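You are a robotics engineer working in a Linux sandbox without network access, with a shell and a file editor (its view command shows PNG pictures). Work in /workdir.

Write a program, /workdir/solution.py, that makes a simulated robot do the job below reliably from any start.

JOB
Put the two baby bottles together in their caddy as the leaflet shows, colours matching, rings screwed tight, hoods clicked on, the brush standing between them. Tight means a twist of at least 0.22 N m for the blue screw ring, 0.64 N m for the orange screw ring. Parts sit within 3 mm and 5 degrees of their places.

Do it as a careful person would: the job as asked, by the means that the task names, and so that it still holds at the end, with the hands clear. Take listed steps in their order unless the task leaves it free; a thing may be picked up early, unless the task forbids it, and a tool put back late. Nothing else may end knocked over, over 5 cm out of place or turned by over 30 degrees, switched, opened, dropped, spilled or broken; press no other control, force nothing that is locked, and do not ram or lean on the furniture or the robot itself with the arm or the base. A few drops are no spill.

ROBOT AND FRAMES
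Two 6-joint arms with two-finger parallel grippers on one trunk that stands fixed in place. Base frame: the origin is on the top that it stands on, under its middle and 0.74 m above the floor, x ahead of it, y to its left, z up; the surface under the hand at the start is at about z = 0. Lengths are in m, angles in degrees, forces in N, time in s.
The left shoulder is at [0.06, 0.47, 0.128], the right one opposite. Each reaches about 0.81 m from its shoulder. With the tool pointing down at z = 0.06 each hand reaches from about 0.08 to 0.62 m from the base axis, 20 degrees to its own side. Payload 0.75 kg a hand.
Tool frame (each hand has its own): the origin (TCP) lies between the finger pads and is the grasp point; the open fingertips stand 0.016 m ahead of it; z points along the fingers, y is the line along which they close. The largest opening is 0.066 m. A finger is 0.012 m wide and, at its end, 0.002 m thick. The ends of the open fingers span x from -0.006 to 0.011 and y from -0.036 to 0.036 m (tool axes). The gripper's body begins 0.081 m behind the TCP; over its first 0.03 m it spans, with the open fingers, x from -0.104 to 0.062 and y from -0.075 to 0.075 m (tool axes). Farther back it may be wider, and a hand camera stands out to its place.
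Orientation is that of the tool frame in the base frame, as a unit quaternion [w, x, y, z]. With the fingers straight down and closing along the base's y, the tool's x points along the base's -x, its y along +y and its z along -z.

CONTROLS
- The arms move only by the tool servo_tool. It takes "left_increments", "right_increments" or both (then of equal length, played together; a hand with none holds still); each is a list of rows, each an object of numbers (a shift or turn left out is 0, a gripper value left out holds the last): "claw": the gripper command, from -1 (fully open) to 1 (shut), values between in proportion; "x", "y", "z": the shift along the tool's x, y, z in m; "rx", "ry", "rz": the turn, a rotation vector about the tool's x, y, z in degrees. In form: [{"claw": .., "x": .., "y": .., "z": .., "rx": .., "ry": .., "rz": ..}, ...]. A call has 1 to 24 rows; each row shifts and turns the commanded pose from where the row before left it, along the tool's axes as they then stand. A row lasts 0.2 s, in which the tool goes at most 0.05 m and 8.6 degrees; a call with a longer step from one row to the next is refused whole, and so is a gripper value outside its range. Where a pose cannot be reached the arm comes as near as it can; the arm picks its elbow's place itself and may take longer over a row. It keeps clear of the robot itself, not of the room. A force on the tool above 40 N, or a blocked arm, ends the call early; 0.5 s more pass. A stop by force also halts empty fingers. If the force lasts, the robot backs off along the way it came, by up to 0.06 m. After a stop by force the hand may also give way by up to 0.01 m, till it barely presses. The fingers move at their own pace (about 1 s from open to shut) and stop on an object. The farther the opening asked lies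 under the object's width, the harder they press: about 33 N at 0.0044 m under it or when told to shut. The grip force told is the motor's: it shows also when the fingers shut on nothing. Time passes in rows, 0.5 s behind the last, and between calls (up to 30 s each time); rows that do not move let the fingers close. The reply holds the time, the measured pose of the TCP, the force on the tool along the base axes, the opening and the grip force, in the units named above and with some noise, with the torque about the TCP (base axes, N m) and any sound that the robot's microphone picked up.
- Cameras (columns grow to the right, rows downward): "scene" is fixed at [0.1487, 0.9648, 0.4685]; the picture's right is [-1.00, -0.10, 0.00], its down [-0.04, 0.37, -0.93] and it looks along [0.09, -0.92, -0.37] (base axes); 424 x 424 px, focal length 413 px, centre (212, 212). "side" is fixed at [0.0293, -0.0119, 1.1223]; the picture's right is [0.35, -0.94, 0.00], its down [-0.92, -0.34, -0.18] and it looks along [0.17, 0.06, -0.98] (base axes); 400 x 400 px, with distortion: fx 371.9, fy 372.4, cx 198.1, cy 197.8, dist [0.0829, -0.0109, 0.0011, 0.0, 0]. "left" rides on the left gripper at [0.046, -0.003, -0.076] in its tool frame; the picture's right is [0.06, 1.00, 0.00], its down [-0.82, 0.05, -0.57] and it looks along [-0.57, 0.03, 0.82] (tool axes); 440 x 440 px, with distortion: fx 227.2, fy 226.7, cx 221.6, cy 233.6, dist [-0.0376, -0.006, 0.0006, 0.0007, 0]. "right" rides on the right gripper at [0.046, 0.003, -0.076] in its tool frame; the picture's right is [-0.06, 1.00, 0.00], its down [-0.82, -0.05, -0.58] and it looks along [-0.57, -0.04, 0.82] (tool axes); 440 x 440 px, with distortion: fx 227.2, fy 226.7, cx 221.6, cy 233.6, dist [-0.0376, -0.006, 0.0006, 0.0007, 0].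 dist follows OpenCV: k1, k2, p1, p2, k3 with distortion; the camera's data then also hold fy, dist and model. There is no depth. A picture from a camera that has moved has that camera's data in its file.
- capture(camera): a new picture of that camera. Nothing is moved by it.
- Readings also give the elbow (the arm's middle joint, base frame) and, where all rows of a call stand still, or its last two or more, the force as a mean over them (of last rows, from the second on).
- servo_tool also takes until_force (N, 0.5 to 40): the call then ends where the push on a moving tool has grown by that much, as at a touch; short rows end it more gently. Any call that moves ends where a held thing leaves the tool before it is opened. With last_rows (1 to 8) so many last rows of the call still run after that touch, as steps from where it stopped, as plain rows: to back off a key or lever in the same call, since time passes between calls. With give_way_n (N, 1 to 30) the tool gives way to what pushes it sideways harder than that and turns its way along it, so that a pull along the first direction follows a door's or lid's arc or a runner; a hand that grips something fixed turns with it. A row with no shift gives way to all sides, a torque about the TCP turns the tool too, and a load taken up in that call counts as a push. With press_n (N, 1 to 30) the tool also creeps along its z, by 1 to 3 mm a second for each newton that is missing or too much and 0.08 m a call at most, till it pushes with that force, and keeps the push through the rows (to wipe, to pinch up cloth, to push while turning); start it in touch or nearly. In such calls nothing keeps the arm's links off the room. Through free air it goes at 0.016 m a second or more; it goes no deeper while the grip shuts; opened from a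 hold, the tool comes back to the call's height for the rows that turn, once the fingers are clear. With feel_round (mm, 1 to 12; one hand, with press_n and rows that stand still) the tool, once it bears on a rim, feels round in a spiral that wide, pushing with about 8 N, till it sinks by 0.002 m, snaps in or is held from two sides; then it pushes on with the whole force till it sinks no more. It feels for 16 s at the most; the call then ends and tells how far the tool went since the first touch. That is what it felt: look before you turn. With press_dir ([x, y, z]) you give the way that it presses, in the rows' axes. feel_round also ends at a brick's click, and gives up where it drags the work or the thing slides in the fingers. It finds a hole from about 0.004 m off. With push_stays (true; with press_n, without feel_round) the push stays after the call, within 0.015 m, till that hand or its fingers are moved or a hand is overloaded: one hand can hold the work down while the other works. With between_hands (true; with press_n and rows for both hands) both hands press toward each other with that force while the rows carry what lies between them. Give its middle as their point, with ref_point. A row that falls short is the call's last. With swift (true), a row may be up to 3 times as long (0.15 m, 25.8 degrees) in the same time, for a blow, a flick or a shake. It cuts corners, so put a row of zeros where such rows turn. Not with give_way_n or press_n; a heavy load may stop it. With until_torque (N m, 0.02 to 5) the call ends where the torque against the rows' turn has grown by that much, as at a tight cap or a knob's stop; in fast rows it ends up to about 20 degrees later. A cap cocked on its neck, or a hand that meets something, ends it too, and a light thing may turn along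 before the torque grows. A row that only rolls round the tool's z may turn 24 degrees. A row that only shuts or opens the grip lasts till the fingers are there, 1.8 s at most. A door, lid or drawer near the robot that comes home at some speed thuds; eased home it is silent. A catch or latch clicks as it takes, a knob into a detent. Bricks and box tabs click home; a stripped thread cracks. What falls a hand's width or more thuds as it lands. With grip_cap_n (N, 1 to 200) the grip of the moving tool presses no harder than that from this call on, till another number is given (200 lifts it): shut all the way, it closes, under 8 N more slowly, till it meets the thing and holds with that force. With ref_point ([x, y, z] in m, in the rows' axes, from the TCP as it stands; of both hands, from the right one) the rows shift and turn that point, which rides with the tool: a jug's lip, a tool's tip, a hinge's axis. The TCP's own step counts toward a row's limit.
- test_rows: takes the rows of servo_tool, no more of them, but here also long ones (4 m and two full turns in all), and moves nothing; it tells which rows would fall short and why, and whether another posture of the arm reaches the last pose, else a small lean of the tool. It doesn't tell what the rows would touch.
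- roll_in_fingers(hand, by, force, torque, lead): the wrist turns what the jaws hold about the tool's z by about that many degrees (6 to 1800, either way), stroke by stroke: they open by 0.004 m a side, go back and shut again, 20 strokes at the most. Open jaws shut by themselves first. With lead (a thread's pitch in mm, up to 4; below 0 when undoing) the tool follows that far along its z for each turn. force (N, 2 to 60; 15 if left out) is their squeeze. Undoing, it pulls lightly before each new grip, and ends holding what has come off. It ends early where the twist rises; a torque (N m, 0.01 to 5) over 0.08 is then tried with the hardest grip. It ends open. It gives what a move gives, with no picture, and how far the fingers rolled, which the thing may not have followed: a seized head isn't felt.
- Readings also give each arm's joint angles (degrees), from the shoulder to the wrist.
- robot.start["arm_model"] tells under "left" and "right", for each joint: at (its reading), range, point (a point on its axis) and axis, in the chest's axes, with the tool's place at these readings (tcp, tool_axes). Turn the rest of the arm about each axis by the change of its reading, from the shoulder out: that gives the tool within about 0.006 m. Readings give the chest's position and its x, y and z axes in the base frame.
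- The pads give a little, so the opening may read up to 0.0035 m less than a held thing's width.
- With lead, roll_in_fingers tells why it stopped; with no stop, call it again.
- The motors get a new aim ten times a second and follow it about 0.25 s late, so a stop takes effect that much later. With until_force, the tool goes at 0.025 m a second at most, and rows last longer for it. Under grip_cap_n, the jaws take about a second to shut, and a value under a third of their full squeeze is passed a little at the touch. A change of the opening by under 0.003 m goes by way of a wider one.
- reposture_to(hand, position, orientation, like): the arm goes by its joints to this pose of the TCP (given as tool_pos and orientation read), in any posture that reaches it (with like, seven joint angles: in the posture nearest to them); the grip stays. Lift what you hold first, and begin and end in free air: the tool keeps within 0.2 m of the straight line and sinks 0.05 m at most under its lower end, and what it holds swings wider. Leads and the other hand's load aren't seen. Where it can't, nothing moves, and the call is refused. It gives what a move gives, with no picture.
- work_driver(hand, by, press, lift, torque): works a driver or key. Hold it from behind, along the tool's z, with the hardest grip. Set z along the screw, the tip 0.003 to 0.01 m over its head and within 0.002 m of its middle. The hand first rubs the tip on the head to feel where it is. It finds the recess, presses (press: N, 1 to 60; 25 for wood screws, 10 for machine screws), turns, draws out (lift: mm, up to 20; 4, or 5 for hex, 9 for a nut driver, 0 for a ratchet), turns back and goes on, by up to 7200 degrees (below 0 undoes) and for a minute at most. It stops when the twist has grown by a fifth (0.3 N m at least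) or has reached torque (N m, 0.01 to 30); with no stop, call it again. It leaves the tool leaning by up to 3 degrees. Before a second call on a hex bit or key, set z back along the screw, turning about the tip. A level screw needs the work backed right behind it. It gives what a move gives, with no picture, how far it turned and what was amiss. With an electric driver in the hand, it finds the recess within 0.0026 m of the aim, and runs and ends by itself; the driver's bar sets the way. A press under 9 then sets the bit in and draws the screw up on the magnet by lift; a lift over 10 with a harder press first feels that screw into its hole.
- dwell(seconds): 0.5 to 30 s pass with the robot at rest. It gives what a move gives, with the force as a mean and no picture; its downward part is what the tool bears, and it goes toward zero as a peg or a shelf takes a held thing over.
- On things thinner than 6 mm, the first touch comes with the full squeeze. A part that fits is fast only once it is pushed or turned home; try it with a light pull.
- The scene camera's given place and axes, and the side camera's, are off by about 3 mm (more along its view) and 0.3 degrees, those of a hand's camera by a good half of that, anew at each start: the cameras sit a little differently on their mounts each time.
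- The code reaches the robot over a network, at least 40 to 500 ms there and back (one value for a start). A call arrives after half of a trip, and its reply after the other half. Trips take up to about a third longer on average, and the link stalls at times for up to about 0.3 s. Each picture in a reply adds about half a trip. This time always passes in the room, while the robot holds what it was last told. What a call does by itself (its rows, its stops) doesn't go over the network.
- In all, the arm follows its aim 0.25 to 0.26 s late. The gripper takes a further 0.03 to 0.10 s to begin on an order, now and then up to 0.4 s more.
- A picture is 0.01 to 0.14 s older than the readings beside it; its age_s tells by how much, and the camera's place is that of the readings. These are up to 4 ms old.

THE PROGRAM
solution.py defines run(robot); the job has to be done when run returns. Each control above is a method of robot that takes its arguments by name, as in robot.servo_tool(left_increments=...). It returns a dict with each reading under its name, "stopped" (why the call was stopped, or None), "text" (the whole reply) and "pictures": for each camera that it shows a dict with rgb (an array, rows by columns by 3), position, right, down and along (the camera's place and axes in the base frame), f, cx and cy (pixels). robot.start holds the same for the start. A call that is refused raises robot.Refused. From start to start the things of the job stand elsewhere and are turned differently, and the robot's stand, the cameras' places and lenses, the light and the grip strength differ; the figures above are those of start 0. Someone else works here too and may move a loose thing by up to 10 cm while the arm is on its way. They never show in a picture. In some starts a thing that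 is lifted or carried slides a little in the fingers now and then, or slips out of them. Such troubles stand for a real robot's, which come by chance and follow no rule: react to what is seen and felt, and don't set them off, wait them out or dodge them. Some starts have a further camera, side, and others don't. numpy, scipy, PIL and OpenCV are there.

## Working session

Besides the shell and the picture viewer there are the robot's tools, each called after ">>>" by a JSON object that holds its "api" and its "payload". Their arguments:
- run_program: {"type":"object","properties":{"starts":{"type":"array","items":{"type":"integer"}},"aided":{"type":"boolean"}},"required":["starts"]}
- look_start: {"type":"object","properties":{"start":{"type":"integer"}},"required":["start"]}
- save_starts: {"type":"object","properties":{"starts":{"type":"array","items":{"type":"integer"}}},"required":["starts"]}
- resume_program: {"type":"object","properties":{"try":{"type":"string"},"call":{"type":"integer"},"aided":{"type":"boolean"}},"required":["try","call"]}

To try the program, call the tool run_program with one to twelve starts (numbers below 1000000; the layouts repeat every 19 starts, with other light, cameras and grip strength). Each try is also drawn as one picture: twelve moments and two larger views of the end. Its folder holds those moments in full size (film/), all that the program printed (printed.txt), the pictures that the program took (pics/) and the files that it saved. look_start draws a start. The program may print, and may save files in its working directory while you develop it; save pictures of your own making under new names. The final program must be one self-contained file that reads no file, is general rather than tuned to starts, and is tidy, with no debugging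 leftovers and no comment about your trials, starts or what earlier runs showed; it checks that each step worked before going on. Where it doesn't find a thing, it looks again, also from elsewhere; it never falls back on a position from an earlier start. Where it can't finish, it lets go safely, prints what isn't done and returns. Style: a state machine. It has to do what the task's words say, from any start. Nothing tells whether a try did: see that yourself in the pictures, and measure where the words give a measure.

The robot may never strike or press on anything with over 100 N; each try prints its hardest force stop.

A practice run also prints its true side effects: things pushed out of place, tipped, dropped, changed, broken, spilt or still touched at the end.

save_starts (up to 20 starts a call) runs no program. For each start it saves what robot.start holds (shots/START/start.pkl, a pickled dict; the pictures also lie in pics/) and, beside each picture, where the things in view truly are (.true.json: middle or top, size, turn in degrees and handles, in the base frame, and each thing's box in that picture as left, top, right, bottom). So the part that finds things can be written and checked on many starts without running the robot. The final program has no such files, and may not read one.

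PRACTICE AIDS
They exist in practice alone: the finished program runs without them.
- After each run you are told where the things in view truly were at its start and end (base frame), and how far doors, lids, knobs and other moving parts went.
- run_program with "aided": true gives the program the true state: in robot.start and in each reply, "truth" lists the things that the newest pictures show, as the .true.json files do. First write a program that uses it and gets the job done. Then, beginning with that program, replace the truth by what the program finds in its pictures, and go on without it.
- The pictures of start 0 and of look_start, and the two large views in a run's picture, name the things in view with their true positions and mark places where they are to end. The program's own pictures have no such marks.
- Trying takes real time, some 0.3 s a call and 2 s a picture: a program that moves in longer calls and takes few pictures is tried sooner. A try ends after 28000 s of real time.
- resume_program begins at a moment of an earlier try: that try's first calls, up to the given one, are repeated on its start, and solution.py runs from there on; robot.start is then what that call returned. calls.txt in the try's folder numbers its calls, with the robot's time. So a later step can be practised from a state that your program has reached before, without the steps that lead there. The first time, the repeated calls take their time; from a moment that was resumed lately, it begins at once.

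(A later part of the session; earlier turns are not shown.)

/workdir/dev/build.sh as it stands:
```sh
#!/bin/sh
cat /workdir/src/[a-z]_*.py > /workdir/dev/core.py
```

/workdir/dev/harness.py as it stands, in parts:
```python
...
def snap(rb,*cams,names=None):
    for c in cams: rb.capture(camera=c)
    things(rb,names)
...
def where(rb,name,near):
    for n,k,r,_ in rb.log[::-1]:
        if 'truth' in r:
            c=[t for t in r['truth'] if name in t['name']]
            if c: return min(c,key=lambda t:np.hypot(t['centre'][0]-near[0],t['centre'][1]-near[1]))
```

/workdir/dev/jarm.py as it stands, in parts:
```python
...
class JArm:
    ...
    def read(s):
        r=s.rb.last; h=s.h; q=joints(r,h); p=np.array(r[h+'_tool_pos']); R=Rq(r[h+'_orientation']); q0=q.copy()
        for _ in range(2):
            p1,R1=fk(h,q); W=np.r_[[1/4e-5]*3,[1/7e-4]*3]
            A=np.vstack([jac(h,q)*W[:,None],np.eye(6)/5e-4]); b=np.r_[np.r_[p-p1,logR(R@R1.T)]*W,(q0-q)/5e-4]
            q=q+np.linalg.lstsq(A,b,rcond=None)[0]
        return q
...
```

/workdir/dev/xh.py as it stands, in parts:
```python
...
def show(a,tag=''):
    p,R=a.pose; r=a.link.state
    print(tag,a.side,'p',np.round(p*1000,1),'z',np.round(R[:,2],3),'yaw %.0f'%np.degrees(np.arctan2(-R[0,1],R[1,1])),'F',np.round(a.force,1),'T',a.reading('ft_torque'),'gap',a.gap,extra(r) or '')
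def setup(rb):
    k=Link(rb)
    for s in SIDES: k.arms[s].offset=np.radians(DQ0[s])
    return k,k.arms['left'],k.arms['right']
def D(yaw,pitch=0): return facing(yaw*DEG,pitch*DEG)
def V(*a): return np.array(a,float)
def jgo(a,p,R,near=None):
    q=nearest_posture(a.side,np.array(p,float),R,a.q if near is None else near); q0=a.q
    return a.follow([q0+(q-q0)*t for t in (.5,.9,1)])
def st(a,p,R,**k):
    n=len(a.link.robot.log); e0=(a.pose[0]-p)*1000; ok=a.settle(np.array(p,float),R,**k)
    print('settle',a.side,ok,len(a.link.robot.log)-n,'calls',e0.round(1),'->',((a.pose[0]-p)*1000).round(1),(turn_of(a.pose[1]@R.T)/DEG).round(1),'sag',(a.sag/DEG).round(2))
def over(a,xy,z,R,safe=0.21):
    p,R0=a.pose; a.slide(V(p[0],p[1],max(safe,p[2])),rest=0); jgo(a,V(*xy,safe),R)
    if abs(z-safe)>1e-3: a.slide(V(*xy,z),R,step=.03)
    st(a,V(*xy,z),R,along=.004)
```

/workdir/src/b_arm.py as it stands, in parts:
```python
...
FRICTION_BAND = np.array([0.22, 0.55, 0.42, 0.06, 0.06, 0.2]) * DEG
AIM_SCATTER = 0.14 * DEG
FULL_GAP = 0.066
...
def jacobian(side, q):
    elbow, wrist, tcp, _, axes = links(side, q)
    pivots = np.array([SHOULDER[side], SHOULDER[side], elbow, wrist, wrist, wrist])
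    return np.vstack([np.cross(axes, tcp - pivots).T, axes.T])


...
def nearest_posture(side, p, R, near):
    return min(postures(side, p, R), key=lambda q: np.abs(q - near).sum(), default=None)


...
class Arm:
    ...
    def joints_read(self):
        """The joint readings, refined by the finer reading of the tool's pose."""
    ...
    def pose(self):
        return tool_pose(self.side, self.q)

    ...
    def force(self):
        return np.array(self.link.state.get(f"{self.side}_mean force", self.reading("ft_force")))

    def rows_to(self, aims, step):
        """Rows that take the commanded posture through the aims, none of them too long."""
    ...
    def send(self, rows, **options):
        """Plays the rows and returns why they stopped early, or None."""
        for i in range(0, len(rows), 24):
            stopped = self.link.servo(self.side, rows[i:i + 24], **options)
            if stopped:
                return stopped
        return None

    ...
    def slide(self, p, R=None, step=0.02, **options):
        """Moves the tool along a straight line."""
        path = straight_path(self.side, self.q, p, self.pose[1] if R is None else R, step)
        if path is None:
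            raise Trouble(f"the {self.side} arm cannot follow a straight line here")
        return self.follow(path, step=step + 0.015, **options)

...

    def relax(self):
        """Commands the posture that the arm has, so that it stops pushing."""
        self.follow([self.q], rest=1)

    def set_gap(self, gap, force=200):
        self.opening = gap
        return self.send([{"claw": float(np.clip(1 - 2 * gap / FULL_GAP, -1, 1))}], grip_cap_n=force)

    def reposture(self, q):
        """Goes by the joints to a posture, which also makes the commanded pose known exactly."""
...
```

>>> {"api": "resume_program", "payload": {"try": "014_start0", "call": 176, "aided": true}}

```text
start 0: the program ran to its end; ended at 311 s after 68 calls; force stops 0; side effects: orange bottle is still touched; orange ring is still touched; picture: runs/021_start0/film.png
truly, at the start (base frame, m): bottle caddy middle [0.302, 0.014, 0.015], turned -94.0 degrees; blue feeding bottle middle [0.402, 0.244, 0.059], turned -108.0 degrees; green vent tube middle [0.456, 0.125, 0.038], turned 84.0 degrees; bottle teat middle [0.234, 0.235, 0.022], turned -96.0 degrees; orange feeding bottle middle [0.428, -0.167, 0.059], turned 155.0 degrees; green vent tube middle [0.476, -0.089, 0.038], turned -93.0 degrees; bottle teat middle [0.092, -0.043, 0.022], turned -161.0 degrees; teat brush middle [0.423, 0.041, 0.082], turned -76.0 degrees; blue screw ring middle [0.127, 0.245, 0.014], turned 82.0 degrees; blue bottle hood middle [0.341, 0.386, 0.025], turned -40.0 degrees; orange screw ring middle [0.179, -0.265, 0.014], turned -74.0 degrees; orange bottle hood middle [0.465, -0.278, 0.025], turned 5.0 degrees; drip stand middle [0.423, 0.041, 0.035], turned -76.0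 degrees; leaflet middle [0.632, 0.112, 0.133], turned -92.0 degrees
truly, at the end (base frame, m): bottle caddy middle [0.299, 0.015, 0.015], turned -96.0 degrees; blue feeding bottle middle [0.402, 0.244, 0.059], turned -108.0 degrees; green vent tube middle [0.456, 0.125, 0.038], turned 84.0 degrees; bottle teat middle [0.286, -0.049, 0.158], turned 147.0 degrees; orange feeding bottle middle [0.29, -0.051, 0.068], turned 43.0 degrees; green vent tube middle [0.288, -0.051, 0.103], turned 154.0 degrees; bottle teat middle [0.092, -0.043, 0.022], turned -161.0 degrees; teat brush middle [0.423, 0.041, 0.082], turned -76.0 degrees; blue screw ring middle [0.127, 0.245, 0.014], turned 82.0 degrees; blue bottle hood middle [0.341, 0.386, 0.025], turned -40.0 degrees; orange screw ring middle [0.288, -0.05, 0.13], turned 1.0 degrees; orange bottle hood middle [0.465, -0.278, 0.025], turned 5.0 degrees; drip stand middle [0.423, 0.041, 0.035], turned -76.0 degrees; leaflet middle [0.632, 0.112, 0.133], turned -92.0 degrees
```

```bash
cd /workdir; cut -c1-200 runs/021_start0/out.txt | sed 's/foot//'
```

```text
[-88.00684425  21.18172634 116.69155314 -61.53044012 -65.01560451  37.08322954]
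settle left True 4 calls [-0.6  0.8 -3.4] -> [ 0.2  0.2 -0.8] [ 0.1 -0.3  0.2] sag [ 0.05 -0.94 -0.32  0.21 -0.39  0.1 ]
   T bottle caddy [0.302, 0.014, 0.015] yaw -94.0 tilt 0 [0.0, 0.03]
   T orange feeding bottle [0.298, -0.053, 0.067] yaw 64.0 tilt 0 [0.008, 0.126]
   T orange screw ring [0.298, -0.053, 0.132] yaw 17.0 tilt 0 [0.118, 0.146]
settle left True 1 calls [0.7 1.7 0. ] -> [-0.3 -0.3  0. ] [ 0.3 -0.2  0. ] sag [ 0.06 -0.87 -0.42  0.44 -0.28 -0.07]
hold left p [294.2 -51.6  72.8] z [ 0.82  -0.572 -0.002] yaw -35 F [ 0.   1.  -0.2] T [0.03, 0.04, -0.03] gap 0.0524 
   T bottle caddy [0.302, 0.014, 0.015] yaw -94.0 tilt 0 [0.0, 0.03]
   T orange feeding bottle [0.297, -0.055, 0.067] yaw 64.0 tilt 0 [0.008, 0.126]
   T orange screw ring [0.297, -0.055, 0.133] yaw 17.0 tilt 0 [0.118, 0.147]
settle right True 2 calls [ 0.7  0.9 -5.9] -> [ 0.1 -0.  -1.8] [-0.4  0.3  0. ] sag [ 0.19 -1.33 -0.27  0.03  0.04 -0.09]
settle right True 4 calls [-1.6 -2.9 -5.3] -> [-0.2 -0.2 -0.1] [0.3 0.1 0.3] sag [ 0.19 -1.12 -0.83 -0.01  0.09  0.16]
settle right True 1 calls [-0.2  0.4  3. ] -> [0.  0.4 1.5] [ 0.6 -0.2  0.4] sag [ 0.18 -0.95 -0.79 -0.04  0.13 -0.06]
grip right p [296.8 -53.8 137.5] z [ 0.002  0.004 -1.   ] yaw -150 F [-1.  -2.4  0.2] T [-0.01, -0.04, -0.06] gap 0.0548 
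   T bottle caddy [0.302, 0.014, 0.015] yaw -94.0 tilt 0 [0.0, 0.03]
   T orange feeding bottle [0.297, -0.055, 0.068] yaw 64.0 tilt 1 [0.008, 0.127]
   T orange screw ring [0.297, -0.055, 0.133] yaw 17.0 tilt 0 [0.119, 0.147]
turn right p [297.3 -53.4 137.2] z [ 0.002  0.002 -1.   ] yaw 160 F [-0.3 -2.2  1.3] T [0.04, 0.0, 0.1] gap 0.0548 
     left p [295.  -51.7  73.6] z [ 0.82  -0.573  0.002] yaw -35 F [ 0.9  0.1 -0.6] T [-0.12, -0.07, -0.04] gap 0.0523 
turn right p [297.5 -53.5 136.9] z [ 0.002  0.001 -1.   ] yaw 111 F [-0.9 -2.   0.5] T [0.04, -0.09, 0.13] gap 0.0548 
     left p [295.1 -51.7  73.8] z [ 0.82  -0.572  0.002] yaw -35 F [-0.3  2.2 -0.3] T [-0.06, 0.0, -0.07] gap 0.0523 
turn right p [297.5 -53.2 136.4] z [ 0.002 -0.001 -1.   ] yaw 61 F [-1.  -3.4 -0.5] T [0.15, -0.11, 0.1] gap 0.0548 
     left p [295.3 -51.5  73.9] z [ 0.82  -0.572  0.002] yaw -35 F [-1.7  1.9 -0.7] T [0.04, 0.08, -0.06] gap 0.0523 
turn right p [297.4 -53.2 136.1] z [ 0.001 -0.001 -1.   ] yaw 11 F [-0.8 -0.7 -0.4] T [0.07, -0.02, 0.06] gap 0.0548 
     left p [295.3 -51.5  74.1] z [ 0.82  -0.572  0.003] yaw -35 F [ 0.  -0.2 -0.2] T [-0.04, 0.02, -0.02] gap 0.0523 
turn right p [297.5 -52.9 135.7] z [ 0.001 -0.004 -1.   ] yaw -39 F [-1.4 -4.6 -0.9] T [0.35, -0.2, 0.1] gap 0.0548 
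     left p [295.2 -51.4  74.2] z [ 0.82  -0.572  0.003] yaw -35 F [-1.3  2.1  0.1] T [-0.2, 0.16, -0.1] gap 0.0523 
turn right p [297.5 -52.8 134.6] z [ 0.001 -0.003 -1.   ] yaw -89 F [ 0.5 -0.2  0.8] T [0.02, -0.09, 0.1] gap 0.0548 
     left p [295.2 -51.4  73.6] z [ 0.82  -0.572  0.001] yaw -35 F [0.  0.9 0.1] T [-0.01, 0.03, -0.05] gap 0.0523 
   T bottle caddy [0.302, 0.014, 0.015] yaw -94.0 tilt 0 [0.0, 0.03]
   T orange feeding bottle [0.298, -0.055, 0.068] yaw 65.0 tilt 0 [0.009, 0.127]
   T orange screw ring [0.298, -0.054, 0.13] yaw 78.0 tilt 0 [0.116, 0.144]
settle right True 0 calls [ 0.3  1.  -1.1] -> [ 0.3  1.  -1.1] [-0.2 -0.3  0.2] sag [ 0.18 -1.09 -0.62 -0.04  0.02 -0.21]
grip right p [297.6 -53.1 134. ] z [ 0.006 -0.004 -1.   ] yaw -149 F [ 2.5  4.1 -0. ] T [0.1, -0.05, 0.0] gap 0.0539 
   T bottle caddy [0.302, 0.014, 0.015] yaw -94.0 tilt 0 [0.0, 0.03]
   T orange feeding bottle [0.298, -0.055, 0.068] yaw 65.0 tilt 0 [0.009, 0.127]
   T orange screw ring [0.298, -0.055, 0.13] yaw 78.0 tilt 0 [0.116, 0.144]
turn right p [297.1 -53.6 134.3] z [ 0.007 -0.003 -1.   ] yaw 168 F [-0.6  1.1  0.4] T [0.03, 0.01, -0.59] gap 0.0539 ['stopped in row 6 (right hand): the torque grew by the amount asked; the commande
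     left p [294.9 -51.8  74. ] z [ 0.819 -0.574  0.004] yaw -35 F [-0.1 -1.9  0.2] T [0.1, 0.02, 0.45] gap 0.0524 ['stopped in row 6 (right hand): the torque grew by the amount asked; the commanded p
   T bottle caddy [0.302, 0.014, 0.015] yaw -94.0 tilt 0 [0.0, 0.03]
   T orange feeding bottle [0.298, -0.055, 0.069] yaw 65.0 tilt 0 [0.009, 0.128]
   T orange screw ring [0.298, -0.055, 0.13] yaw 35.0 tilt 0 [0.116, 0.144]
tight right p [297.  -53.6 134.3] z [ 0.009 -0.003 -1.   ] yaw 168 F [ 0.3 -0.7  0.3] T [-0.01, -0.07, 0.37] gap 0.0539 
     left p [294.8 -51.8  74. ] z [ 0.819 -0.574  0.004] yaw -35 F [-0.1  0.3 -0.2] T [-0.08, 0.1, -0.35] gap 0.0523 
   lag [-0.   0.  -0.   0.1  0.   2.8]
tight right p [296.8 -53.6 134.2] z [ 0.008 -0.004 -1.   ] yaw 165 F [ 0.  -1.1  0.2] T [0.1, -0.09, 0.64] gap 0.0539 
     left p [294.7 -51.8  74. ] z [ 0.819 -0.574  0.004] yaw -35 F [-0.   1.2  0.3] T [-0.15, 0.05, -0.59] gap 0.0523 
   lag [-0.1  0.  -0.   0.1 -0.   3.4]
tight right p [296.7 -53.5 134.1] z [ 0.011 -0.005 -1.   ] yaw 163 F [ 0.9 -0.5  1.2] T [0.06, -0.06, 0.83] gap 0.0539 
     left p [294.6 -51.9  74.1] z [ 0.818 -0.575  0.004] yaw -35 F [ 0.2  2.4 -0.2] T [-0.07, 0.04, -0.7] gap 0.0523 
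   lag [-0.1  0.  -0.1  0.2  0.   3.4]
   T bottle caddy [0.302, 0.014, 0.015] yaw -94.0 tilt 0 [0.0, 0.03]
   T orange feeding bottle [0.297, -0.055, 0.068] yaw 65.0 tilt 0 [0.009, 0.128]
   T orange screw ring [0.297, -0.055, 0.13] yaw 30.0 tilt 0 [0.116, 0.144]
tight right p [296.5 -53.8 133.7] z [ 0.01  -0.007 -1.   ] yaw 160 F [ 0.5 -1.8 -0.1] T [0.12, -0.13, 0.91] gap 0.0539 
     left p [294.5 -52.   74. ] z [ 0.818 -0.575  0.004] yaw -35 F [-0.1  2.9  0.1] T [-0.1, 0.05, -0.83] gap 0.0523 
   lag [-0.1  0.  -0.1  0.2 -0.   3.7]
tight right p [295.5 -53.2 134.1] z [ 0.008 -0.005 -1.   ] yaw 157 F [-0.4 -2.  -0.1] T [0.02, -0.12, 0.77] gap 0.0539 
     left p [294.2 -52.3  74. ] z [ 0.817 -0.577  0.004] yaw -35 F [ 1.1  0.2 -0.3] T [-0.09, 0.01, -0.71] gap 0.052 
   lag [-0.2  0.  -0.1  0.1 -0.1  3.4]
tight right p [295.  -52.1 134. ] z [ 0.009 -0.003 -1.   ] yaw 153 F [-0.2  0.4  1. ] T [-0.01, 0.05, 0.64] gap 0.0537 
     left p [295.1 -51.9  74. ] z [ 0.818 -0.576  0.005] yaw -35 F [ 2.  -0.6  0. ] T [-0.12, -0.04, -0.55] gap 0.0513 
   lag [-0.3 -0.  -0.   0.1  0.1  3. ]
   T bottle caddy [0.302, 0.014, 0.015] yaw -94.0 tilt 0 [0.0, 0.03]
   T orange feeding bottle [0.296, -0.054, 0.068] yaw 59.0 tilt 1 [0.009, 0.128]
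   T orange screw ring [0.295, -0.054, 0.13] yaw 21.0 tilt 1 [0.115, 0.144]
tight right p [293.8 -52.1 133.8] z [ 0.005 -0.003 -1.   ] yaw 151 F [-1.  -0.2  0.5] T [0.03, -0.09, 0.73] gap 0.0537 
     left p [295.1 -52.   74. ] z [ 0.817 -0.576  0.005] yaw -35 F [ 2.2 -0.9 -0.3] T [-0.09, 0.04, -0.71] gap 0.0508 
   lag [-0.4 -0.  -0.1 -0.1  0.   3.7]
tight right p [292.9 -51.2 133.8] z [ 0.006 -0.001 -1.   ] yaw 148 F [0.2 1.4 1.7] T [-0.09, 0.03, 0.82] gap 0.0537 
     left p [295.3 -52.   73.8] z [ 0.817 -0.576  0.005] yaw -35 F [ 1.9 -0.1  0.1] T [-0.07, 0.02, -0.8] gap 0.0507 
   lag [-0.5 -0.  -0.1 -0.1  0.1  3.8]
tight right p [292.2 -51.  133.6] z [ 0.007 -0.003 -1.   ] yaw 145 F [0.1 0.8 1.1] T [-0.03, -0.01, 0.95] gap 0.0537 
     left p [295.3 -52.1  73.8] z [ 0.817 -0.577  0.004] yaw -35 F [ 2.6 -0.4  0.1] T [-0.06, 0.0, -0.87] gap 0.0507 
   lag [-0.7 -0.  -0.1  0.   0.1  3.8]
   T bottle caddy [0.3, 0.015, 0.015] yaw -95.0 tilt 0 [0.0, 0.03]
   T orange feeding bottle [0.293, -0.052, 0.068] yaw 53.0 tilt 1 [0.008, 0.128]
   T orange screw ring [0.292, -0.052, 0.13] yaw 13.0 tilt 1 [0.115, 0.144]
tight right p [291.6 -50.6 133.5] z [ 0.008 -0.003 -1.   ] yaw 142 F [-0.7  0.1  0.7] T [-0.07, -0.03, 0.93] gap 0.0537 
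     left p [295.2 -52.2  73.8] z [ 0.816 -0.578  0.004] yaw -35 F [ 2.6 -0.6 -0.2] T [-0.06, 0.01, -0.86] gap 0.0507 
   lag [-0.8 -0.  -0.1  0.   0.1  3.8]
tight right p [290.9 -50.  133.5] z [ 0.008 -0.001 -1.   ] yaw 139 F [-0.4  1.1  0.3] T [0.05, -0.04, 0.75] gap 0.0536 
     left p [295.4 -52.2  73.8] z [ 0.817 -0.577  0.004] yaw -35 F [ 2.3 -0.9  0.1] T [-0.05, 0.09, -0.69] gap 0.0505 
   lag [-0.9  0.  -0.2 -0.   0.2  3.5]
tight right p [289.5 -49.3 133.6] z [ 0.008 -0.001 -1.   ] yaw 137 F [-0.9  1.7  0.9] T [0.03, -0.06, 0.97] gap 0.0536 
     left p [295.4 -52.3  73.8] z [ 0.816 -0.578  0.004] yaw -35 F [ 3.2 -1.4 -0.3] T [-0.09, 0.11, -0.94] gap 0.0502 
   lag [-1.   0.  -0.2 -0.   0.2  3.8]
   T bottle caddy [0.3, 0.015, 0.015] yaw -95.0 tilt 0 [0.0, 0.03]
   T orange feeding bottle [0.292, -0.051, 0.068] yaw 47.0 tilt 2 [0.008, 0.128]
   T orange screw ring [0.29, -0.05, 0.129] yaw 6.0 tilt 2 [0.114, 0.145]
tight right p [288.2 -48.9 133.6] z [ 0.002 -0.    -1.   ] yaw 134 F [-1.6  0.3 -0. ] T [0.12, 0.0, 0.97] gap 0.0536 
     left p [295.  -52.4  73.9] z [ 0.816 -0.578  0.003] yaw -35 F [ 2.4 -0.7  0.7] T [-0.07, 0.04, -0.91] gap 0.0496 
   lag [-1.1  0.  -0.2 -0.3  0.1  3.6]
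tight right p [287.7 -48.9 133.6] z [ 0.003 -0.003 -1.   ] yaw 131 F [-2.8 -1.3 -0.3] T [0.33, -0.17, 1.14] gap 0.0536 
     left p [294.8 -52.8  74. ] z [ 0.815 -0.579  0.004] yaw -35 F [ 2.9 -0.6  1. ] T [-0.14, 0.14, -1.11] gap 0.0496 
   lag [-1.2 -0.  -0.1 -0.2  0.   4.3]
   T bottle caddy [0.299, 0.015, 0.015] yaw -96.0 tilt 0 [0.0, 0.03]
   T orange feeding bottle [0.29, -0.051, 0.068] yaw 43.0 tilt 2 [0.008, 0.128]
   T orange screw ring [0.288, -0.05, 0.13] yaw 1.0 tilt 2 [0.114, 0.145]
```

```bash
cd /workdir; tail -1 runs/021_start0/calls.txt; cat > solution.py <<'EOF'
import sys; sys.path.insert(0,'/workdir/dev')
from xh import *
N=['orange','caddy']
def main(rb):
    k,L,R=setup(rb)
    R.send([{'rz':-4},{}]); R.set_gap(.066); L.set_gap(.066); R.aim=R.joints_read(); L.aim=L.joints_read()
    p,M=L.pose; L.slide(p-M[:,2]*.07+[0,0,.02]); L.reposture(L.q); R.slide(R.pose[0]*[1,1,0]+[0,0,.21]); R.reposture(R.q)
    jgo(L,[.2,.0,.16],D(-35,70)); snap(rb,'left',names=N)
    OW=where(rb,'orange f',(0,0))['centre'][:2]
    xy=(0.465,-0.278); M=D(25)
    over(R,xy,.075,M); R.slide(V(*xy,.025)); st(R,V(*xy,.025),M); R.set_gap(0); show(R,'grip'); snap(rb,'right',names=['hood'])
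    M=D(60); over(R,OW,.215,M,safe=.215); snap(rb,'right','left',names=N)
    R.slide(V(*OW,.175),step=.01); st(R,V(*OW,.175),M); snap(rb,'left',names=N)
    for i in range(22):
        R.send([{'z':.0015},{},{}]); show(R,'press')
        if i%4==3: snap(rb,'left',names=['orange bottle h'])
        if R.force[2]>28: break
    snap(rb,'left',names=N)
    R.relax(); show(R); R.set_gap(.066); R.slide(V(*OW,.215)); snap(rb,'left','right',names=N)
    jgo(L,[.2,.16,.22],D(-65,40))
    c=where(rb,'caddy',(0,0))['centre'][:2]
    jgo(R,[.3,-.15,.25],D(55,20))
    xy=(0.423,0.041); M=D(-50,10); jgo(L,[.36,.12,.25],D(-50,20))
    over(L,xy,.19,M,safe=.19); snap(rb,'left',names=['brush']); L.slide(V(*xy,.115)); st(L,V(*xy,.115),M); snap(rb,'left'); L.set_gap(0); show(L,'grip')
    L.slide(V(*xy,.195),step=.01); show(L); snap(rb,'left','right',names=['brush'])
    M=D(-4,10); jgo(L,V(*c,.195),M); L.slide(V(*c,.15)); st(L,V(*c,.15),M); snap(rb,'left','right',names=['brush','caddy'])
    for i in range(12):
        L.slide(V(*c,.147-.003*i)); show(L,'down')
        if L.force[2]>8: break
    snap(rb,'left','right',names=['brush','caddy']); L.relax(); L.set_gap(.035); L.slide(V(*c,.2));  snap(rb,'left','right',names=['brush','caddy'])
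run=hwrap(main)
EOF
```

```text
244 310.5 s capture
```

>>> {"api": "resume_program", "payload": {"try": "021_start0", "call": 243, "aided": true}}

```text
start 0: the program ran to its end; ended at 453 s after 119 calls; force stops 0; side effects: none; picture: runs/022_start0/film.png
truly, at the start (base frame, m): bottle caddy middle [0.302, 0.014, 0.015], turned -94.0 degrees; blue feeding bottle middle [0.402, 0.244, 0.059], turned -108.0 degrees; green vent tube middle [0.456, 0.125, 0.038], turned 84.0 degrees; bottle teat middle [0.234, 0.235, 0.022], turned -96.0 degrees; orange feeding bottle middle [0.428, -0.167, 0.059], turned 155.0 degrees; green vent tube middle [0.476, -0.089, 0.038], turned -93.0 degrees; bottle teat middle [0.092, -0.043, 0.022], turned -161.0 degrees; teat brush middle [0.423, 0.041, 0.082], turned -76.0 degrees; blue screw ring middle [0.127, 0.245, 0.014], turned 82.0 degrees; blue bottle hood middle [0.341, 0.386, 0.025], turned -40.0 degrees; orange screw ring middle [0.179, -0.265, 0.014], turned -74.0 degrees; orange bottle hood middle [0.465, -0.278, 0.025], turned 5.0 degrees; drip stand middle [0.423, 0.041, 0.035], turned -76.0 degrees; leaflet middle [0.632, 0.112, 0.133], turned -92.0 degrees
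truly, at the end (base frame, m): bottle caddy middle [0.3, 0.015, 0.015], turned -95.0 degrees; blue feeding bottle middle [0.402, 0.244, 0.059], turned -108.0 degrees; green vent tube middle [0.456, 0.125, 0.038], turned 84.0 degrees; orange feeding bottle middle [0.294, -0.052, 0.067], turned 42.0 degrees; green vent tube middle [0.294, -0.052, 0.102], turned 152.0 degrees; bottle teat middle [0.092, -0.043, 0.022], turned -161.0 degrees; teat brush middle [0.299, 0.015, 0.084], turned -30.0 degrees; blue screw ring middle [0.127, 0.245, 0.014], turned 82.0 degrees; blue bottle hood middle [0.341, 0.386, 0.025], turned -40.0 degrees; orange screw ring middle [0.294, -0.052, 0.129], turned -1.0 degrees; orange bottle hood middle [0.293, -0.052, 0.161], turned 34.0 degrees; drip stand middle [0.423, 0.041, 0.035], turned -76.0 degrees; leaflet middle [0.632, 0.112, 0.133], turned -92.0 degrees
```

```bash
cd /workdir; cut -c1-200 runs/022_start0/out.txt | grep -v "caddy\|feeding"
```

```text
   T orange screw ring [0.294, -0.052, 0.129] yaw 1.0 tilt 0 [0.115, 0.143]
   T orange bottle hood [0.465, -0.278, 0.025] yaw 5.0 tilt 0 [0.0, 0.05]
settle right True 5 calls [ 0.8  0.6 -3.9] -> [-0.1  0.4 -1.6] [ 0.3 -0.2  0. ] sag [-0.03 -1.43 -0.02  0.02  0.02  0.02]
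settle right True 4 calls [-1.3 -0.6  1.2] -> [-0.7  0.1 -0.2] [ 0.4 -0.1 -0.1] sag [-0.03 -1.2  -0.37 -0.05 -0.06  0.08]
grip right p [ 464.4 -277.9   25. ] z [ 0.002  0.008 -1.   ] yaw 25 F [-0.9 -0.3 -0.1] T [0.0, -0.04, 0.0] gap 0.056 
   T blue bottle hood [0.341, 0.386, 0.025] yaw -40.0 tilt 0 [0.0, 0.05]
   T orange bottle hood [0.465, -0.278, 0.025] yaw 5.0 tilt 0 [0.0, 0.05]
settle right True 1 calls [-2.9 -1.1  0.7] -> [0.2 0.  0.4] [-0.3 -0.4  0. ] sag [-0.22 -0.86 -0.79 -0.08 -0.04  0.08]
   T orange screw ring [0.294, -0.052, 0.129] yaw 1.0 tilt 0 [0.115, 0.143]
   T orange bottle hood [0.295, -0.053, 0.217] yaw 40.0 tilt 1 [0.191, 0.242]
settle right False 6 calls [ 1.4  1.3 -0.1] -> [ 0.3 -0.2  0.9] [ 0.  -0.2 -0.1] sag [-0.22 -1.19 -0.39  0.07 -0.01  0.11]
   T orange screw ring [0.294, -0.052, 0.129] yaw 1.0 tilt 0 [0.115, 0.143]
   T orange bottle hood [0.295, -0.053, 0.177] yaw 40.0 tilt 0 [0.152, 0.203]
press right p [294.8 -51.3 175.9] z [ 0.006  0.005 -1.   ] yaw 60 F [1.2 1.8 0.5] T [-0.06, 0.05, -0.01] gap 0.056 
press right p [295.  -50.7 176. ] z [ 0.008  0.008 -1.   ] yaw 60 F [0.9 0.8 0.3] T [-0.03, 0.06, -0.04] gap 0.056 
press right p [295.3 -50.5 174.3] z [ 0.01   0.009 -1.   ] yaw 60 F [1.2 2.6 0.9] T [-0.08, 0.01, -0.02] gap 0.056 
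press right p [295.5 -50.6 172.2] z [ 0.01   0.009 -1.   ] yaw 60 F [1.7 2.7 0.9] T [0.0, 0.06, 0.01] gap 0.056 
   T orange bottle hood [0.296, -0.052, 0.174] yaw 40.0 tilt 1 [0.148, 0.199]
press right p [295.6 -50.9 170.3] z [ 0.009  0.008 -1.   ] yaw 60 F [1.5 3.  1.1] T [-0.01, 0.01, -0.03] gap 0.056 
press right p [295.2 -50.9 169.2] z [ 0.01   0.008 -1.   ] yaw 60 F [1.1 3.1 0.9] T [-0.05, 0.05, -0.05] gap 0.056 
press right p [295.6 -51.  168.4] z [ 0.01   0.009 -1.   ] yaw 60 F [1.1 2.7 0.9] T [-0.02, 0.02, -0.01] gap 0.056 
press right p [295.8 -50.9 167.7] z [ 0.011  0.01  -1.   ] yaw 60 F [0.9 2.  0.9] T [0.01, 0.04, -0.04] gap 0.056 
   T orange bottle hood [0.297, -0.052, 0.169] yaw 40.0 tilt 1 [0.144, 0.195]
press right p [296.  -50.8 167.5] z [ 0.012  0.011 -1.   ] yaw 60 F [0.4 2.2 0.7] T [-0.01, 0.05, -0.05] gap 0.056 
press right p [296.1 -50.6 166.4] z [ 0.012  0.012 -1.   ] yaw 60 F [1.3 1.9 3.8] T [-0.14, 0.11, 0.0] gap 0.056 
press right p [296.  -50.2 166.1] z [ 0.012  0.015 -1.   ] yaw 60 F [0.8 2.  5.4] T [-0.07, 0.13, 0.02] gap 0.056 
press right p [296.  -49.5 165.9] z [ 0.011  0.019 -1.   ] yaw 60 F [1.  2.8 6.4] T [-0.04, 0.22, 0.02] gap 0.056 
   T orange bottle hood [0.297, -0.05, 0.167] yaw 40.0 tilt 1 [0.142, 0.193]
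press right p [296.2 -49.1 165.8] z [ 0.013  0.021 -1.   ] yaw 60 F [0.6 1.8 7.1] T [-0.07, 0.2, 0.0] gap 0.056 
press right p [296.6 -49.1 165.5] z [ 0.013  0.022 -1.   ] yaw 60 F [0.3 2.  7. ] T [-0.01, 0.18, 0.04] gap 0.056 
press right p [296.4 -48.3 165.4] z [ 0.014  0.027 -1.   ] yaw 60 F [0.7 2.5 9.3] T [0.02, 0.26, 0.05] gap 0.0557 
press right p [296.3 -48.2 165.1] z [ 0.016  0.033 -0.999] yaw 60 F [ 0.9  2.3 10.2] T [0.05, 0.3, 0.01] gap 0.0557 
   T orange bottle hood [0.298, -0.048, 0.167] yaw 39.0 tilt 3 [0.14, 0.193]
press right p [296.5 -48.  164.8] z [ 0.017  0.035 -0.999] yaw 60 F [ 1.1  2.  10.7] T [0.03, 0.27, -0.01] gap 0.0556 
press right p [296.6 -47.7 164.6] z [ 0.019  0.039 -0.999] yaw 60 F [ 0.7  2.  11.7] T [0.06, 0.29, 0.0] gap 0.0557 
press right p [297.  -47.1 164.3] z [ 0.02   0.042 -0.999] yaw 60 F [ 0.5  1.8 12.2] T [0.09, 0.34, 0.03] gap 0.0557 
press right p [296.7 -47.6 161.9] z [ 0.019  0.04  -0.999] yaw 60 F [ 0.5  1.9 11.6] T [-0.05, 0.22, 0.0] gap 0.0557 
   T orange bottle hood [0.299, -0.047, 0.163] yaw 38.0 tilt 10 [0.133, 0.194]
press right p [296.5 -48.  160.6] z [ 0.018  0.038 -0.999] yaw 60 F [ 0.2  2.1 10.5] T [-0.06, 0.18, -0.03] gap 0.0556 
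press right p [296.6 -47.7 160.4] z [ 0.019  0.04  -0.999] yaw 60 F [-0.1  1.6 12.3] T [-0.05, 0.18, -0.02] gap 0.0556 
   T orange screw ring [0.294, -0.052, 0.128] yaw 0.0 tilt 0 [0.114, 0.142]
   T orange bottle hood [0.299, -0.046, 0.162] yaw 38.0 tilt 11 [0.131, 0.193]
 right p [299.4 -41.9 159.9] z [ 0.05   0.098 -0.994] yaw 60 F [-0.3 -2.1 23.7] T [-0.14, 0.26, 0.0] gap 0.0556 
   T orange screw ring [0.294, -0.052, 0.129] yaw -1.0 tilt 0 [0.115, 0.143]
   T orange bottle hood [0.3, -0.042, 0.161] yaw 36.0 tilt 20 [0.125, 0.197]
settle left True 5 calls [-1.2 -1.3 -6. ] -> [-0.5  0.1 -2.9] [ 0.7 -0.4  0.3] sag [-0.03 -1.45 -0.53  0.04  0.13 -0.21]
   T teat brush [0.423, 0.041, 0.082] yaw -76.0 tilt 0 [0.006, 0.158]
settle left False 6 calls [-1.3  0.8  3.4] -> [-0.6  0.5 -0.3] [ 0.4 -0.1  0.1] sag [ 0.03 -1.17 -0.84  0.02 -0.14  0.01]
   T green vent tube [0.456, 0.125, 0.038] yaw 84.0 tilt 0 [0.0, 0.075]
   T bottle teat [0.294, -0.051, 0.157] yaw 146.0 tilt 0 [0.135, 0.179]
   T bottle teat [0.092, -0.043, 0.022] yaw -161.0 tilt 0 [0.0, 0.044]
   T teat brush [0.423, 0.041, 0.082] yaw -76.0 tilt 0 [0.006, 0.158]
   T blue screw ring [0.127, 0.245, 0.014] yaw 82.0 tilt 0 [0.0, 0.028]
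   T blue bottle hood [0.341, 0.386, 0.025] yaw -40.0 tilt 0 [0.0, 0.05]
   T orange screw ring [0.294, -0.052, 0.129] yaw -1.0 tilt 0 [0.115, 0.143]
   T orange bottle hood [0.3, -0.042, 0.161] yaw 36.0 tilt 20 [0.125, 0.197]
   T drip stand [0.423, 0.041, 0.035] yaw -76.0 tilt 0 [0.0, 0.07]
   T leaflet [0.632, 0.112, 0.133] yaw -92.0 tilt 0 [0.0, 0.265]
grip left p [423.9  40.5 115. ] z [ 0.122 -0.13  -0.984] yaw -50 F [ 1.  -1.1  0.2] T [0.04, 0.05, 0.0] gap 0.0146 
 left p [423.6  41.7 197. ] z [ 0.126 -0.132 -0.983] yaw -50 F [-3.9  5.  -2.5] T [-0.07, -0.04, 0.01] gap 0.0146 
   T teat brush [0.422, 0.042, 0.164] yaw -76.0 tilt 1 [0.088, 0.24]
settle left True 3 calls [ 0.7 -2.3  1.9] -> [ 0.  -0.6  0.9] [ 0.   0.1 -0. ] sag [ 0.02 -1.12 -0.62  0.14 -0.09 -0.07]
   T teat brush [0.297, 0.014, 0.117] yaw -31.0 tilt 0 [0.041, 0.193]
down left p [299.4  14.3 147. ] z [ 0.17  -0.013 -0.985] yaw -4 F [ 1.6 -3.7  0.6] T [0.03, 0.05, -0.05] gap 0.0146 
down left p [300.   15.2 143.1] z [ 0.169 -0.012 -0.985] yaw -4 F [ 2.1 -4.8  0.6] T [0.05, 0.01, -0.01] gap 0.0146 
down left p [300.2  15.7 138.7] z [ 0.171 -0.011 -0.985] yaw -4 F [ 1.2 -2.3  1.2] T [-0.01, 0.0, -0.01] gap 0.0146 
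down left p [300.3  15.7 138.8] z [ 0.172 -0.011 -0.985] yaw -4 F [-1.7  4.2 -1.2] T [-0.02, -0.03, -0.06] gap 0.0146 
down left p [301.3  14.5 137.5] z [ 0.177 -0.015 -0.984] yaw -4 F [0.9 0.1 1.6] T [0.1, -0.06, -0.03] gap 0.0146 
down left p [301.5  15.2 133.2] z [ 0.179 -0.015 -0.984] yaw -4 F [ 2.1 -2.5  1.3] T [0.17, 0.01, -0.02] gap 0.0146 
down left p [301.7  15.2 129.6] z [ 0.181 -0.016 -0.983] yaw -4 F [ 1.4 -1.2  1.2] T [0.13, 0.01, -0.03] gap 0.0146 
down left p [301.1  15.5 125.5] z [ 0.181 -0.016 -0.983] yaw -4 F [ 1.8 -1.8  0.8] T [0.01, 0.0, -0.01] gap 0.0146 
down left p [300.6  16.  120.3] z [ 0.183 -0.015 -0.983] yaw -4 F [ 1.6 -1.2  1. ] T [-0.03, -0.03, 0.0] gap 0.0146 
down left p [300.7  15.5 120.6] z [ 0.183 -0.014 -0.983] yaw -4 F [-1.3  4.7 -0.6] T [-0.02, -0.05, -0.09] gap 0.0146 
down left p [300.6  15.7 117.8] z [ 0.186 -0.012 -0.982] yaw -3 F [-0.2  1.1  2. ] T [-0.15, -0.1, -0.01] gap 0.0146 
down left p [300.6  15.6 117.7] z [ 0.186 -0.013 -0.982] yaw -3 F [0.6 1.  5.9] T [0.19, 0.05, 0.01] gap 0.0146 
   T teat brush [0.299, 0.015, 0.084] yaw -30.0 tilt 1 [0.008, 0.16]
   T teat brush [0.299, 0.015, 0.084] yaw -30.0 tilt 0 [0.008, 0.16]
```

```bash
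cd /workdir; python dev/mont.py 022_start0 "[0,4,6,8,10,11,12,19]" 4 440; python - <<'EOF'
import pickle
log=pickle.load(open('/workdir/runs/022_start0/log.pkl','rb'))
for i,(n,k,r,_) in enumerate(log):
    if n=='capture':
        print(i+243,k['camera'],[(t['centre'],t['tilt'],t['foot_top_z']) for t in r['truth'] if t['name']=='orange bottle hood'])
EOF
```

```text
252 left [([0.465, -0.278, 0.025], 0, [0.0, 0.05])]
267 right [([0.465, -0.278, 0.025], 0, [0.0, 0.05])]
271 right [([0.295, -0.053, 0.217], 1, [0.191, 0.242])]
272 left [([0.295, -0.053, 0.217], 1, [0.191, 0.242])]
280 left [([0.295, -0.053, 0.177], 0, [0.152, 0.203])]
285 left [([0.296, -0.052, 0.174], 1, [0.148, 0.199])]
290 left [([0.297, -0.052, 0.169], 1, [0.144, 0.195])]
295 left [([0.297, -0.05, 0.167], 1, [0.142, 0.193])]
300 left [([0.298, -0.048, 0.167], 3, [0.14, 0.193])]
305 left [([0.299, -0.047, 0.163], 10, [0.133, 0.194])]
308 left [([0.299, -0.046, 0.162], 11, [0.131, 0.193])]
312 left [([0.3, -0.042, 0.161], 20, [0.125, 0.197])]
313 right [([0.3, -0.042, 0.161], 20, [0.125, 0.197])]
324 left [([0.3, -0.042, 0.161], 20, [0.125, 0.197])]
332 left [([0.3, -0.042, 0.161], 20, [0.125, 0.197])]
335 left [([0.3, -0.042, 0.161], 20, [0.125, 0.197])]
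336 right [([0.3, -0.042, 0.161], 20, [0.125, 0.197])]
342 left [([0.3, -0.042, 0.161], 20, [0.125, 0.197])]
343 right [([0.3, -0.042, 0.161], 20, [0.125, 0.197])]
356 left [([0.299, -0.044, 0.161], 19, [0.126, 0.197])]
357 right [([0.299, -0.044, 0.161], 19, [0.126, 0.197])]
361 left [([0.293, -0.052, 0.161], 0, [0.136, 0.186])]
362 right [([0.293, -0.052, 0.161], 0, [0.136, 0.186])]
```

View /workdir/v/a.png

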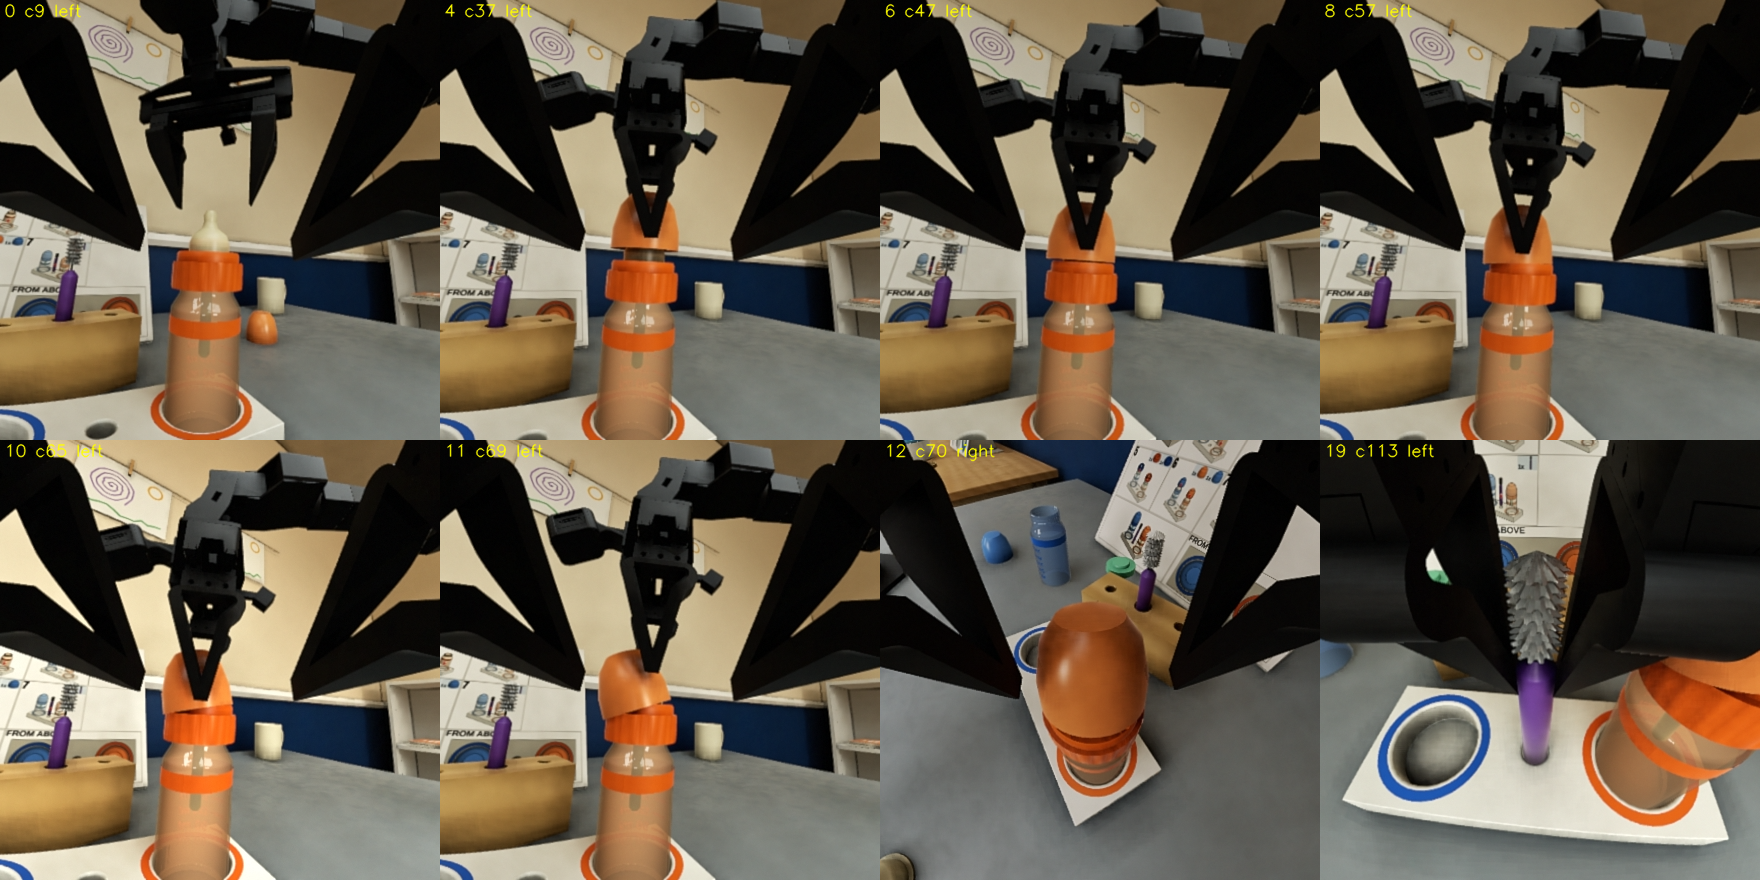

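```bash
cd /workdir; python - <<'EOF'
import re
s=open('src/b_arm.py').read()
s=s.replace('AIM_SCATTER =','JOINT_STIFFNESS = np.array([43.0, 265, 227, 78, 37, 10.4])\nAIM_SCATTER =')
s=s.replace('''    def relax(self):''','''    def push(self, force, q=None, **options):
        """Presses straight down from a posture, leading each joint by what it will give way."""
        q = self.q if q is None else q
        torque = -force * jacobian(self.side, q)[2]
        lead = torque / JOINT_STIFFNESS + np.clip(torque, -1, 1) * FRICTION_BAND
        return self.send(self.rows_to([q - self.offset + self.sag + lead], 0.006) + [{}] * 2, **options)

    def relax(self):''')
open('src/b_arm.py','w').write(s)
EOF
dev/build.sh; cat > solution.py <<'EOF'
import sys; sys.path.insert(0,'/workdir/dev')
from xh import *
N=['orange bottle h']
def main(rb):
    k,L,R=setup(rb)
    L.slide(L.pose[0]+[-.03,0,.05]); L.reposture(L.q); jgo(L,[.2,.1,.25],D(-50,40)); L.set_gap(.066); jgo(L,[.2,.0,.18],D(-35,70))
    OW=(.2935,-.052); R.reposture(R.q); R.set_gap(0.0); M=D(60); jgo(R,V(*OW,.225),M); st(R,V(*OW,.225),M); R.slide(V(*OW,.204),step=.005); st(R,V(*OW,.204),M); snap(rb,'left',names=N)
    q=nearest_posture('right',V(*OW,.201),R.pose[1],R.q)
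    for F in range(2,40,3):
        R.push(F,q); show(R,'push %d'%F); snap(rb,'left',names=N)
        if R.force[2]>32: break
    R.push(0,q); show(R); R.slide(V(*OW,.22)); snap(rb,'left',names=N)
    R.set_gap(.066); R.slide(V(*OW,.16)); st(R,V(*OW,.16),M); R.set_gap(0); show(R); R.slide(V(*OW,.168),step=.002); show(R,'pull'); snap(rb,'left',names=['orange'])
run=hwrap(main)
EOF
```

```text
(no output)
```

>>> {"api": "resume_program", "payload": {"try": "022_start0", "call": 360, "aided": true}}

```text
start 0: the program ran to its end; ended at 502 s after 45 calls; force stops 0; side effects: orange hood is still touched; picture: runs/023_start0/film.png
truly, at the start (base frame, m): bottle caddy middle [0.302, 0.014, 0.015], turned -94.0 degrees; blue feeding bottle middle [0.402, 0.244, 0.059], turned -108.0 degrees; green vent tube middle [0.456, 0.125, 0.038], turned 84.0 degrees; bottle teat middle [0.234, 0.235, 0.022], turned -96.0 degrees; orange feeding bottle middle [0.428, -0.167, 0.059], turned 155.0 degrees; green vent tube middle [0.476, -0.089, 0.038], turned -93.0 degrees; bottle teat middle [0.092, -0.043, 0.022], turned -161.0 degrees; teat brush middle [0.423, 0.041, 0.082], turned -76.0 degrees; blue screw ring middle [0.127, 0.245, 0.014], turned 82.0 degrees; blue bottle hood middle [0.341, 0.386, 0.025], turned -40.0 degrees; orange screw ring middle [0.179, -0.265, 0.014], turned -74.0 degrees; orange bottle hood middle [0.465, -0.278, 0.025], turned 5.0 degrees; drip stand middle [0.423, 0.041, 0.035], turned -76.0 degrees; leaflet middle [0.632, 0.112, 0.133], turned -92.0 degrees
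truly, at the end (base frame, m): bottle caddy middle [0.3, 0.015, 0.015], turned -95.0 degrees; blue feeding bottle middle [0.402, 0.244, 0.059], turned -108.0 degrees; green vent tube middle [0.456, 0.125, 0.038], turned 84.0 degrees; orange feeding bottle middle [0.293, -0.053, 0.075], turned 43.0 degrees; green vent tube middle [0.294, -0.054, 0.109], turned 153.0 degrees; bottle teat middle [0.092, -0.043, 0.022], turned -161.0 degrees; teat brush middle [0.299, 0.015, 0.084], turned -30.0 degrees; blue screw ring middle [0.127, 0.245, 0.014], turned 82.0 degrees; blue bottle hood middle [0.341, 0.386, 0.025], turned -40.0 degrees; orange screw ring middle [0.294, -0.054, 0.136], turned 0.0 degrees; orange bottle hood middle [0.294, -0.054, 0.167], turned 31.0 degrees; drip stand middle [0.423, 0.041, 0.035], turned -76.0 degrees; leaflet middle [0.632, 0.112, 0.133], turned -92.0 degrees
```

```bash
cd /workdir; cut -c1-220 runs/023_start0/out.txt; cat runs/023_start0/printed.txt | tail -5
```

```text
settle right True 5 calls [  0.5  -1.8 -11.1] -> [-0.2  0.5  0.4] [0.2 0.4 0. ] sag [ 0.13 -1.07 -0.64 -0.03  0.02  0.04]
settle right True 0 calls [-0.4  0.4 -1.4] -> [-0.4  0.4 -1.4] [-0.   0.5  0.1] sag [ 0.11 -1.13 -0.62 -0.03 -0.02  0.04]
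   T orange bottle hood [0.294, -0.052, 0.161] yaw 31.0 tilt 0 [0.136, 0.186]
push 2 right p [293.5 -51.4 201.4] z [-0.009  0.001 -1.   ] yaw 60 F [-0.4 -0.8  1.9] T [-0.08, 0.03, 0.02] gap 0.0001 ['heard: snap']
   T orange bottle hood [0.294, -0.052, 0.16] yaw 31.0 tilt 0 [0.135, 0.185]
push 5 right p [293.4 -51.4 201.2] z [-0.009  0.001 -1.   ] yaw 60 F [ 1.5  2.7 10.8] T [-0.03, 0.05, 0.01] gap 0.0001 
   T orange bottle hood [0.294, -0.052, 0.16] yaw 31.0 tilt 0 [0.135, 0.185]
push 8 right p [293.1 -51.9 201.1] z [-0.008  0.004 -1.   ] yaw 60 F [ 1.8  2.8 13.5] T [-0.1, 0.07, -0.01] gap 0.0001 
   T orange bottle hood [0.294, -0.053, 0.16] yaw 31.0 tilt 0 [0.134, 0.185]
push 11 right p [293.2 -52.  200.9] z [-0.007  0.004 -1.   ] yaw 60 F [ 1.4  2.6 15.6] T [-0.07, 0.07, 0.0] gap 0.0001 
   T orange bottle hood [0.294, -0.053, 0.16] yaw 31.0 tilt 0 [0.134, 0.185]
push 14 right p [293.  -52.4 201. ] z [-0.007  0.003 -1.   ] yaw 60 F [ 1.1  1.8 16.6] T [-0.06, 0.06, -0.03] gap 0.0001 
   T orange bottle hood [0.293, -0.053, 0.16] yaw 31.0 tilt 0 [0.134, 0.185]
push 17 right p [292.8 -52.8 200.9] z [-0.01  0.   -1.  ] yaw 60 F [-0.6 -0.5 18.1] T [0.02, -0.02, -0.03] gap 0.0001 
   T orange bottle hood [0.293, -0.054, 0.16] yaw 31.0 tilt 1 [0.134, 0.185]
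push 20 right p [293.  -52.4 200.9] z [-0.009  0.003 -1.   ] yaw 60 F [ 0.2  0.8 23.1] T [0.02, 0.09, 0.06] gap 0.0001 
   T orange bottle hood [0.293, -0.053, 0.16] yaw 31.0 tilt 0 [0.134, 0.185]
push 23 right p [292.7 -52.9 200.8] z [-0.012 -0.003 -1.   ] yaw 60 F [-0.6 -1.3 22.8] T [0.05, 0.02, 0.0] gap 0.0001 
   T orange bottle hood [0.293, -0.054, 0.16] yaw 31.0 tilt 1 [0.134, 0.185]
push 26 right p [292.9 -52.7 200.8] z [-0.011 -0.001 -1.   ] yaw 60 F [ 0.  -0.8 25.8] T [0.0, 0.03, 0.03] gap 0.0001 
   T orange bottle hood [0.293, -0.053, 0.159] yaw 31.0 tilt 0 [0.134, 0.185]
push 29 right p [293.1 -52.7 200.7] z [-0.01  -0.002 -1.   ] yaw 60 F [ 0.8  0.9 30.7] T [-0.06, 0.11, 0.02] gap 0.0001 
   T orange bottle hood [0.293, -0.053, 0.159] yaw 31.0 tilt 0 [0.134, 0.185]
push 32 right p [293.  -52.8 200.7] z [-0.01  -0.002 -1.   ] yaw 60 F [-0.4 -1.  32. ] T [-0.1, 0.11, 0.01] gap 0.0001 
   T orange bottle hood [0.293, -0.054, 0.159] yaw 31.0 tilt 0 [0.134, 0.185]
 right p [293.5 -51.4 201.5] z [-0.006  0.001 -1.   ] yaw 60 F [0.7 1.2 3.7] T [-0.02, -0.02, 0.04] gap 0.0001 
   T orange bottle hood [0.294, -0.053, 0.16] yaw 31.0 tilt 0 [0.135, 0.185]
settle right True 0 calls [0.6 0.3 0.4] -> [0.6 0.3 0.4] [ 0.   0.3 -0. ] sag [ 0.11 -1.01 -0.86 -0.03  0.23  0.04]
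 right p [294.1 -51.6 160. ] z [-0.005  0.    -1.   ] yaw 60 F [-1.  -1.   1.6] T [0.08, -0.01, 0.01] gap 0.0555 
pull right p [293.  -51.7 167.5] z [-0.006 -0.004 -1.   ] yaw 60 F [-0.2 -1.  -2.4] T [0.07, -0.04, 0.04] gap 0.0555 
   T orange feeding bottle [0.293, -0.053, 0.075] yaw 43.0 tilt 0 [0.015, 0.134]
   T orange screw ring [0.294, -0.054, 0.136] yaw 0.0 tilt 0 [0.122, 0.15]
   T orange bottle hood [0.294, -0.054, 0.167] yaw 31.0 tilt 0 [0.142, 0.193]
```

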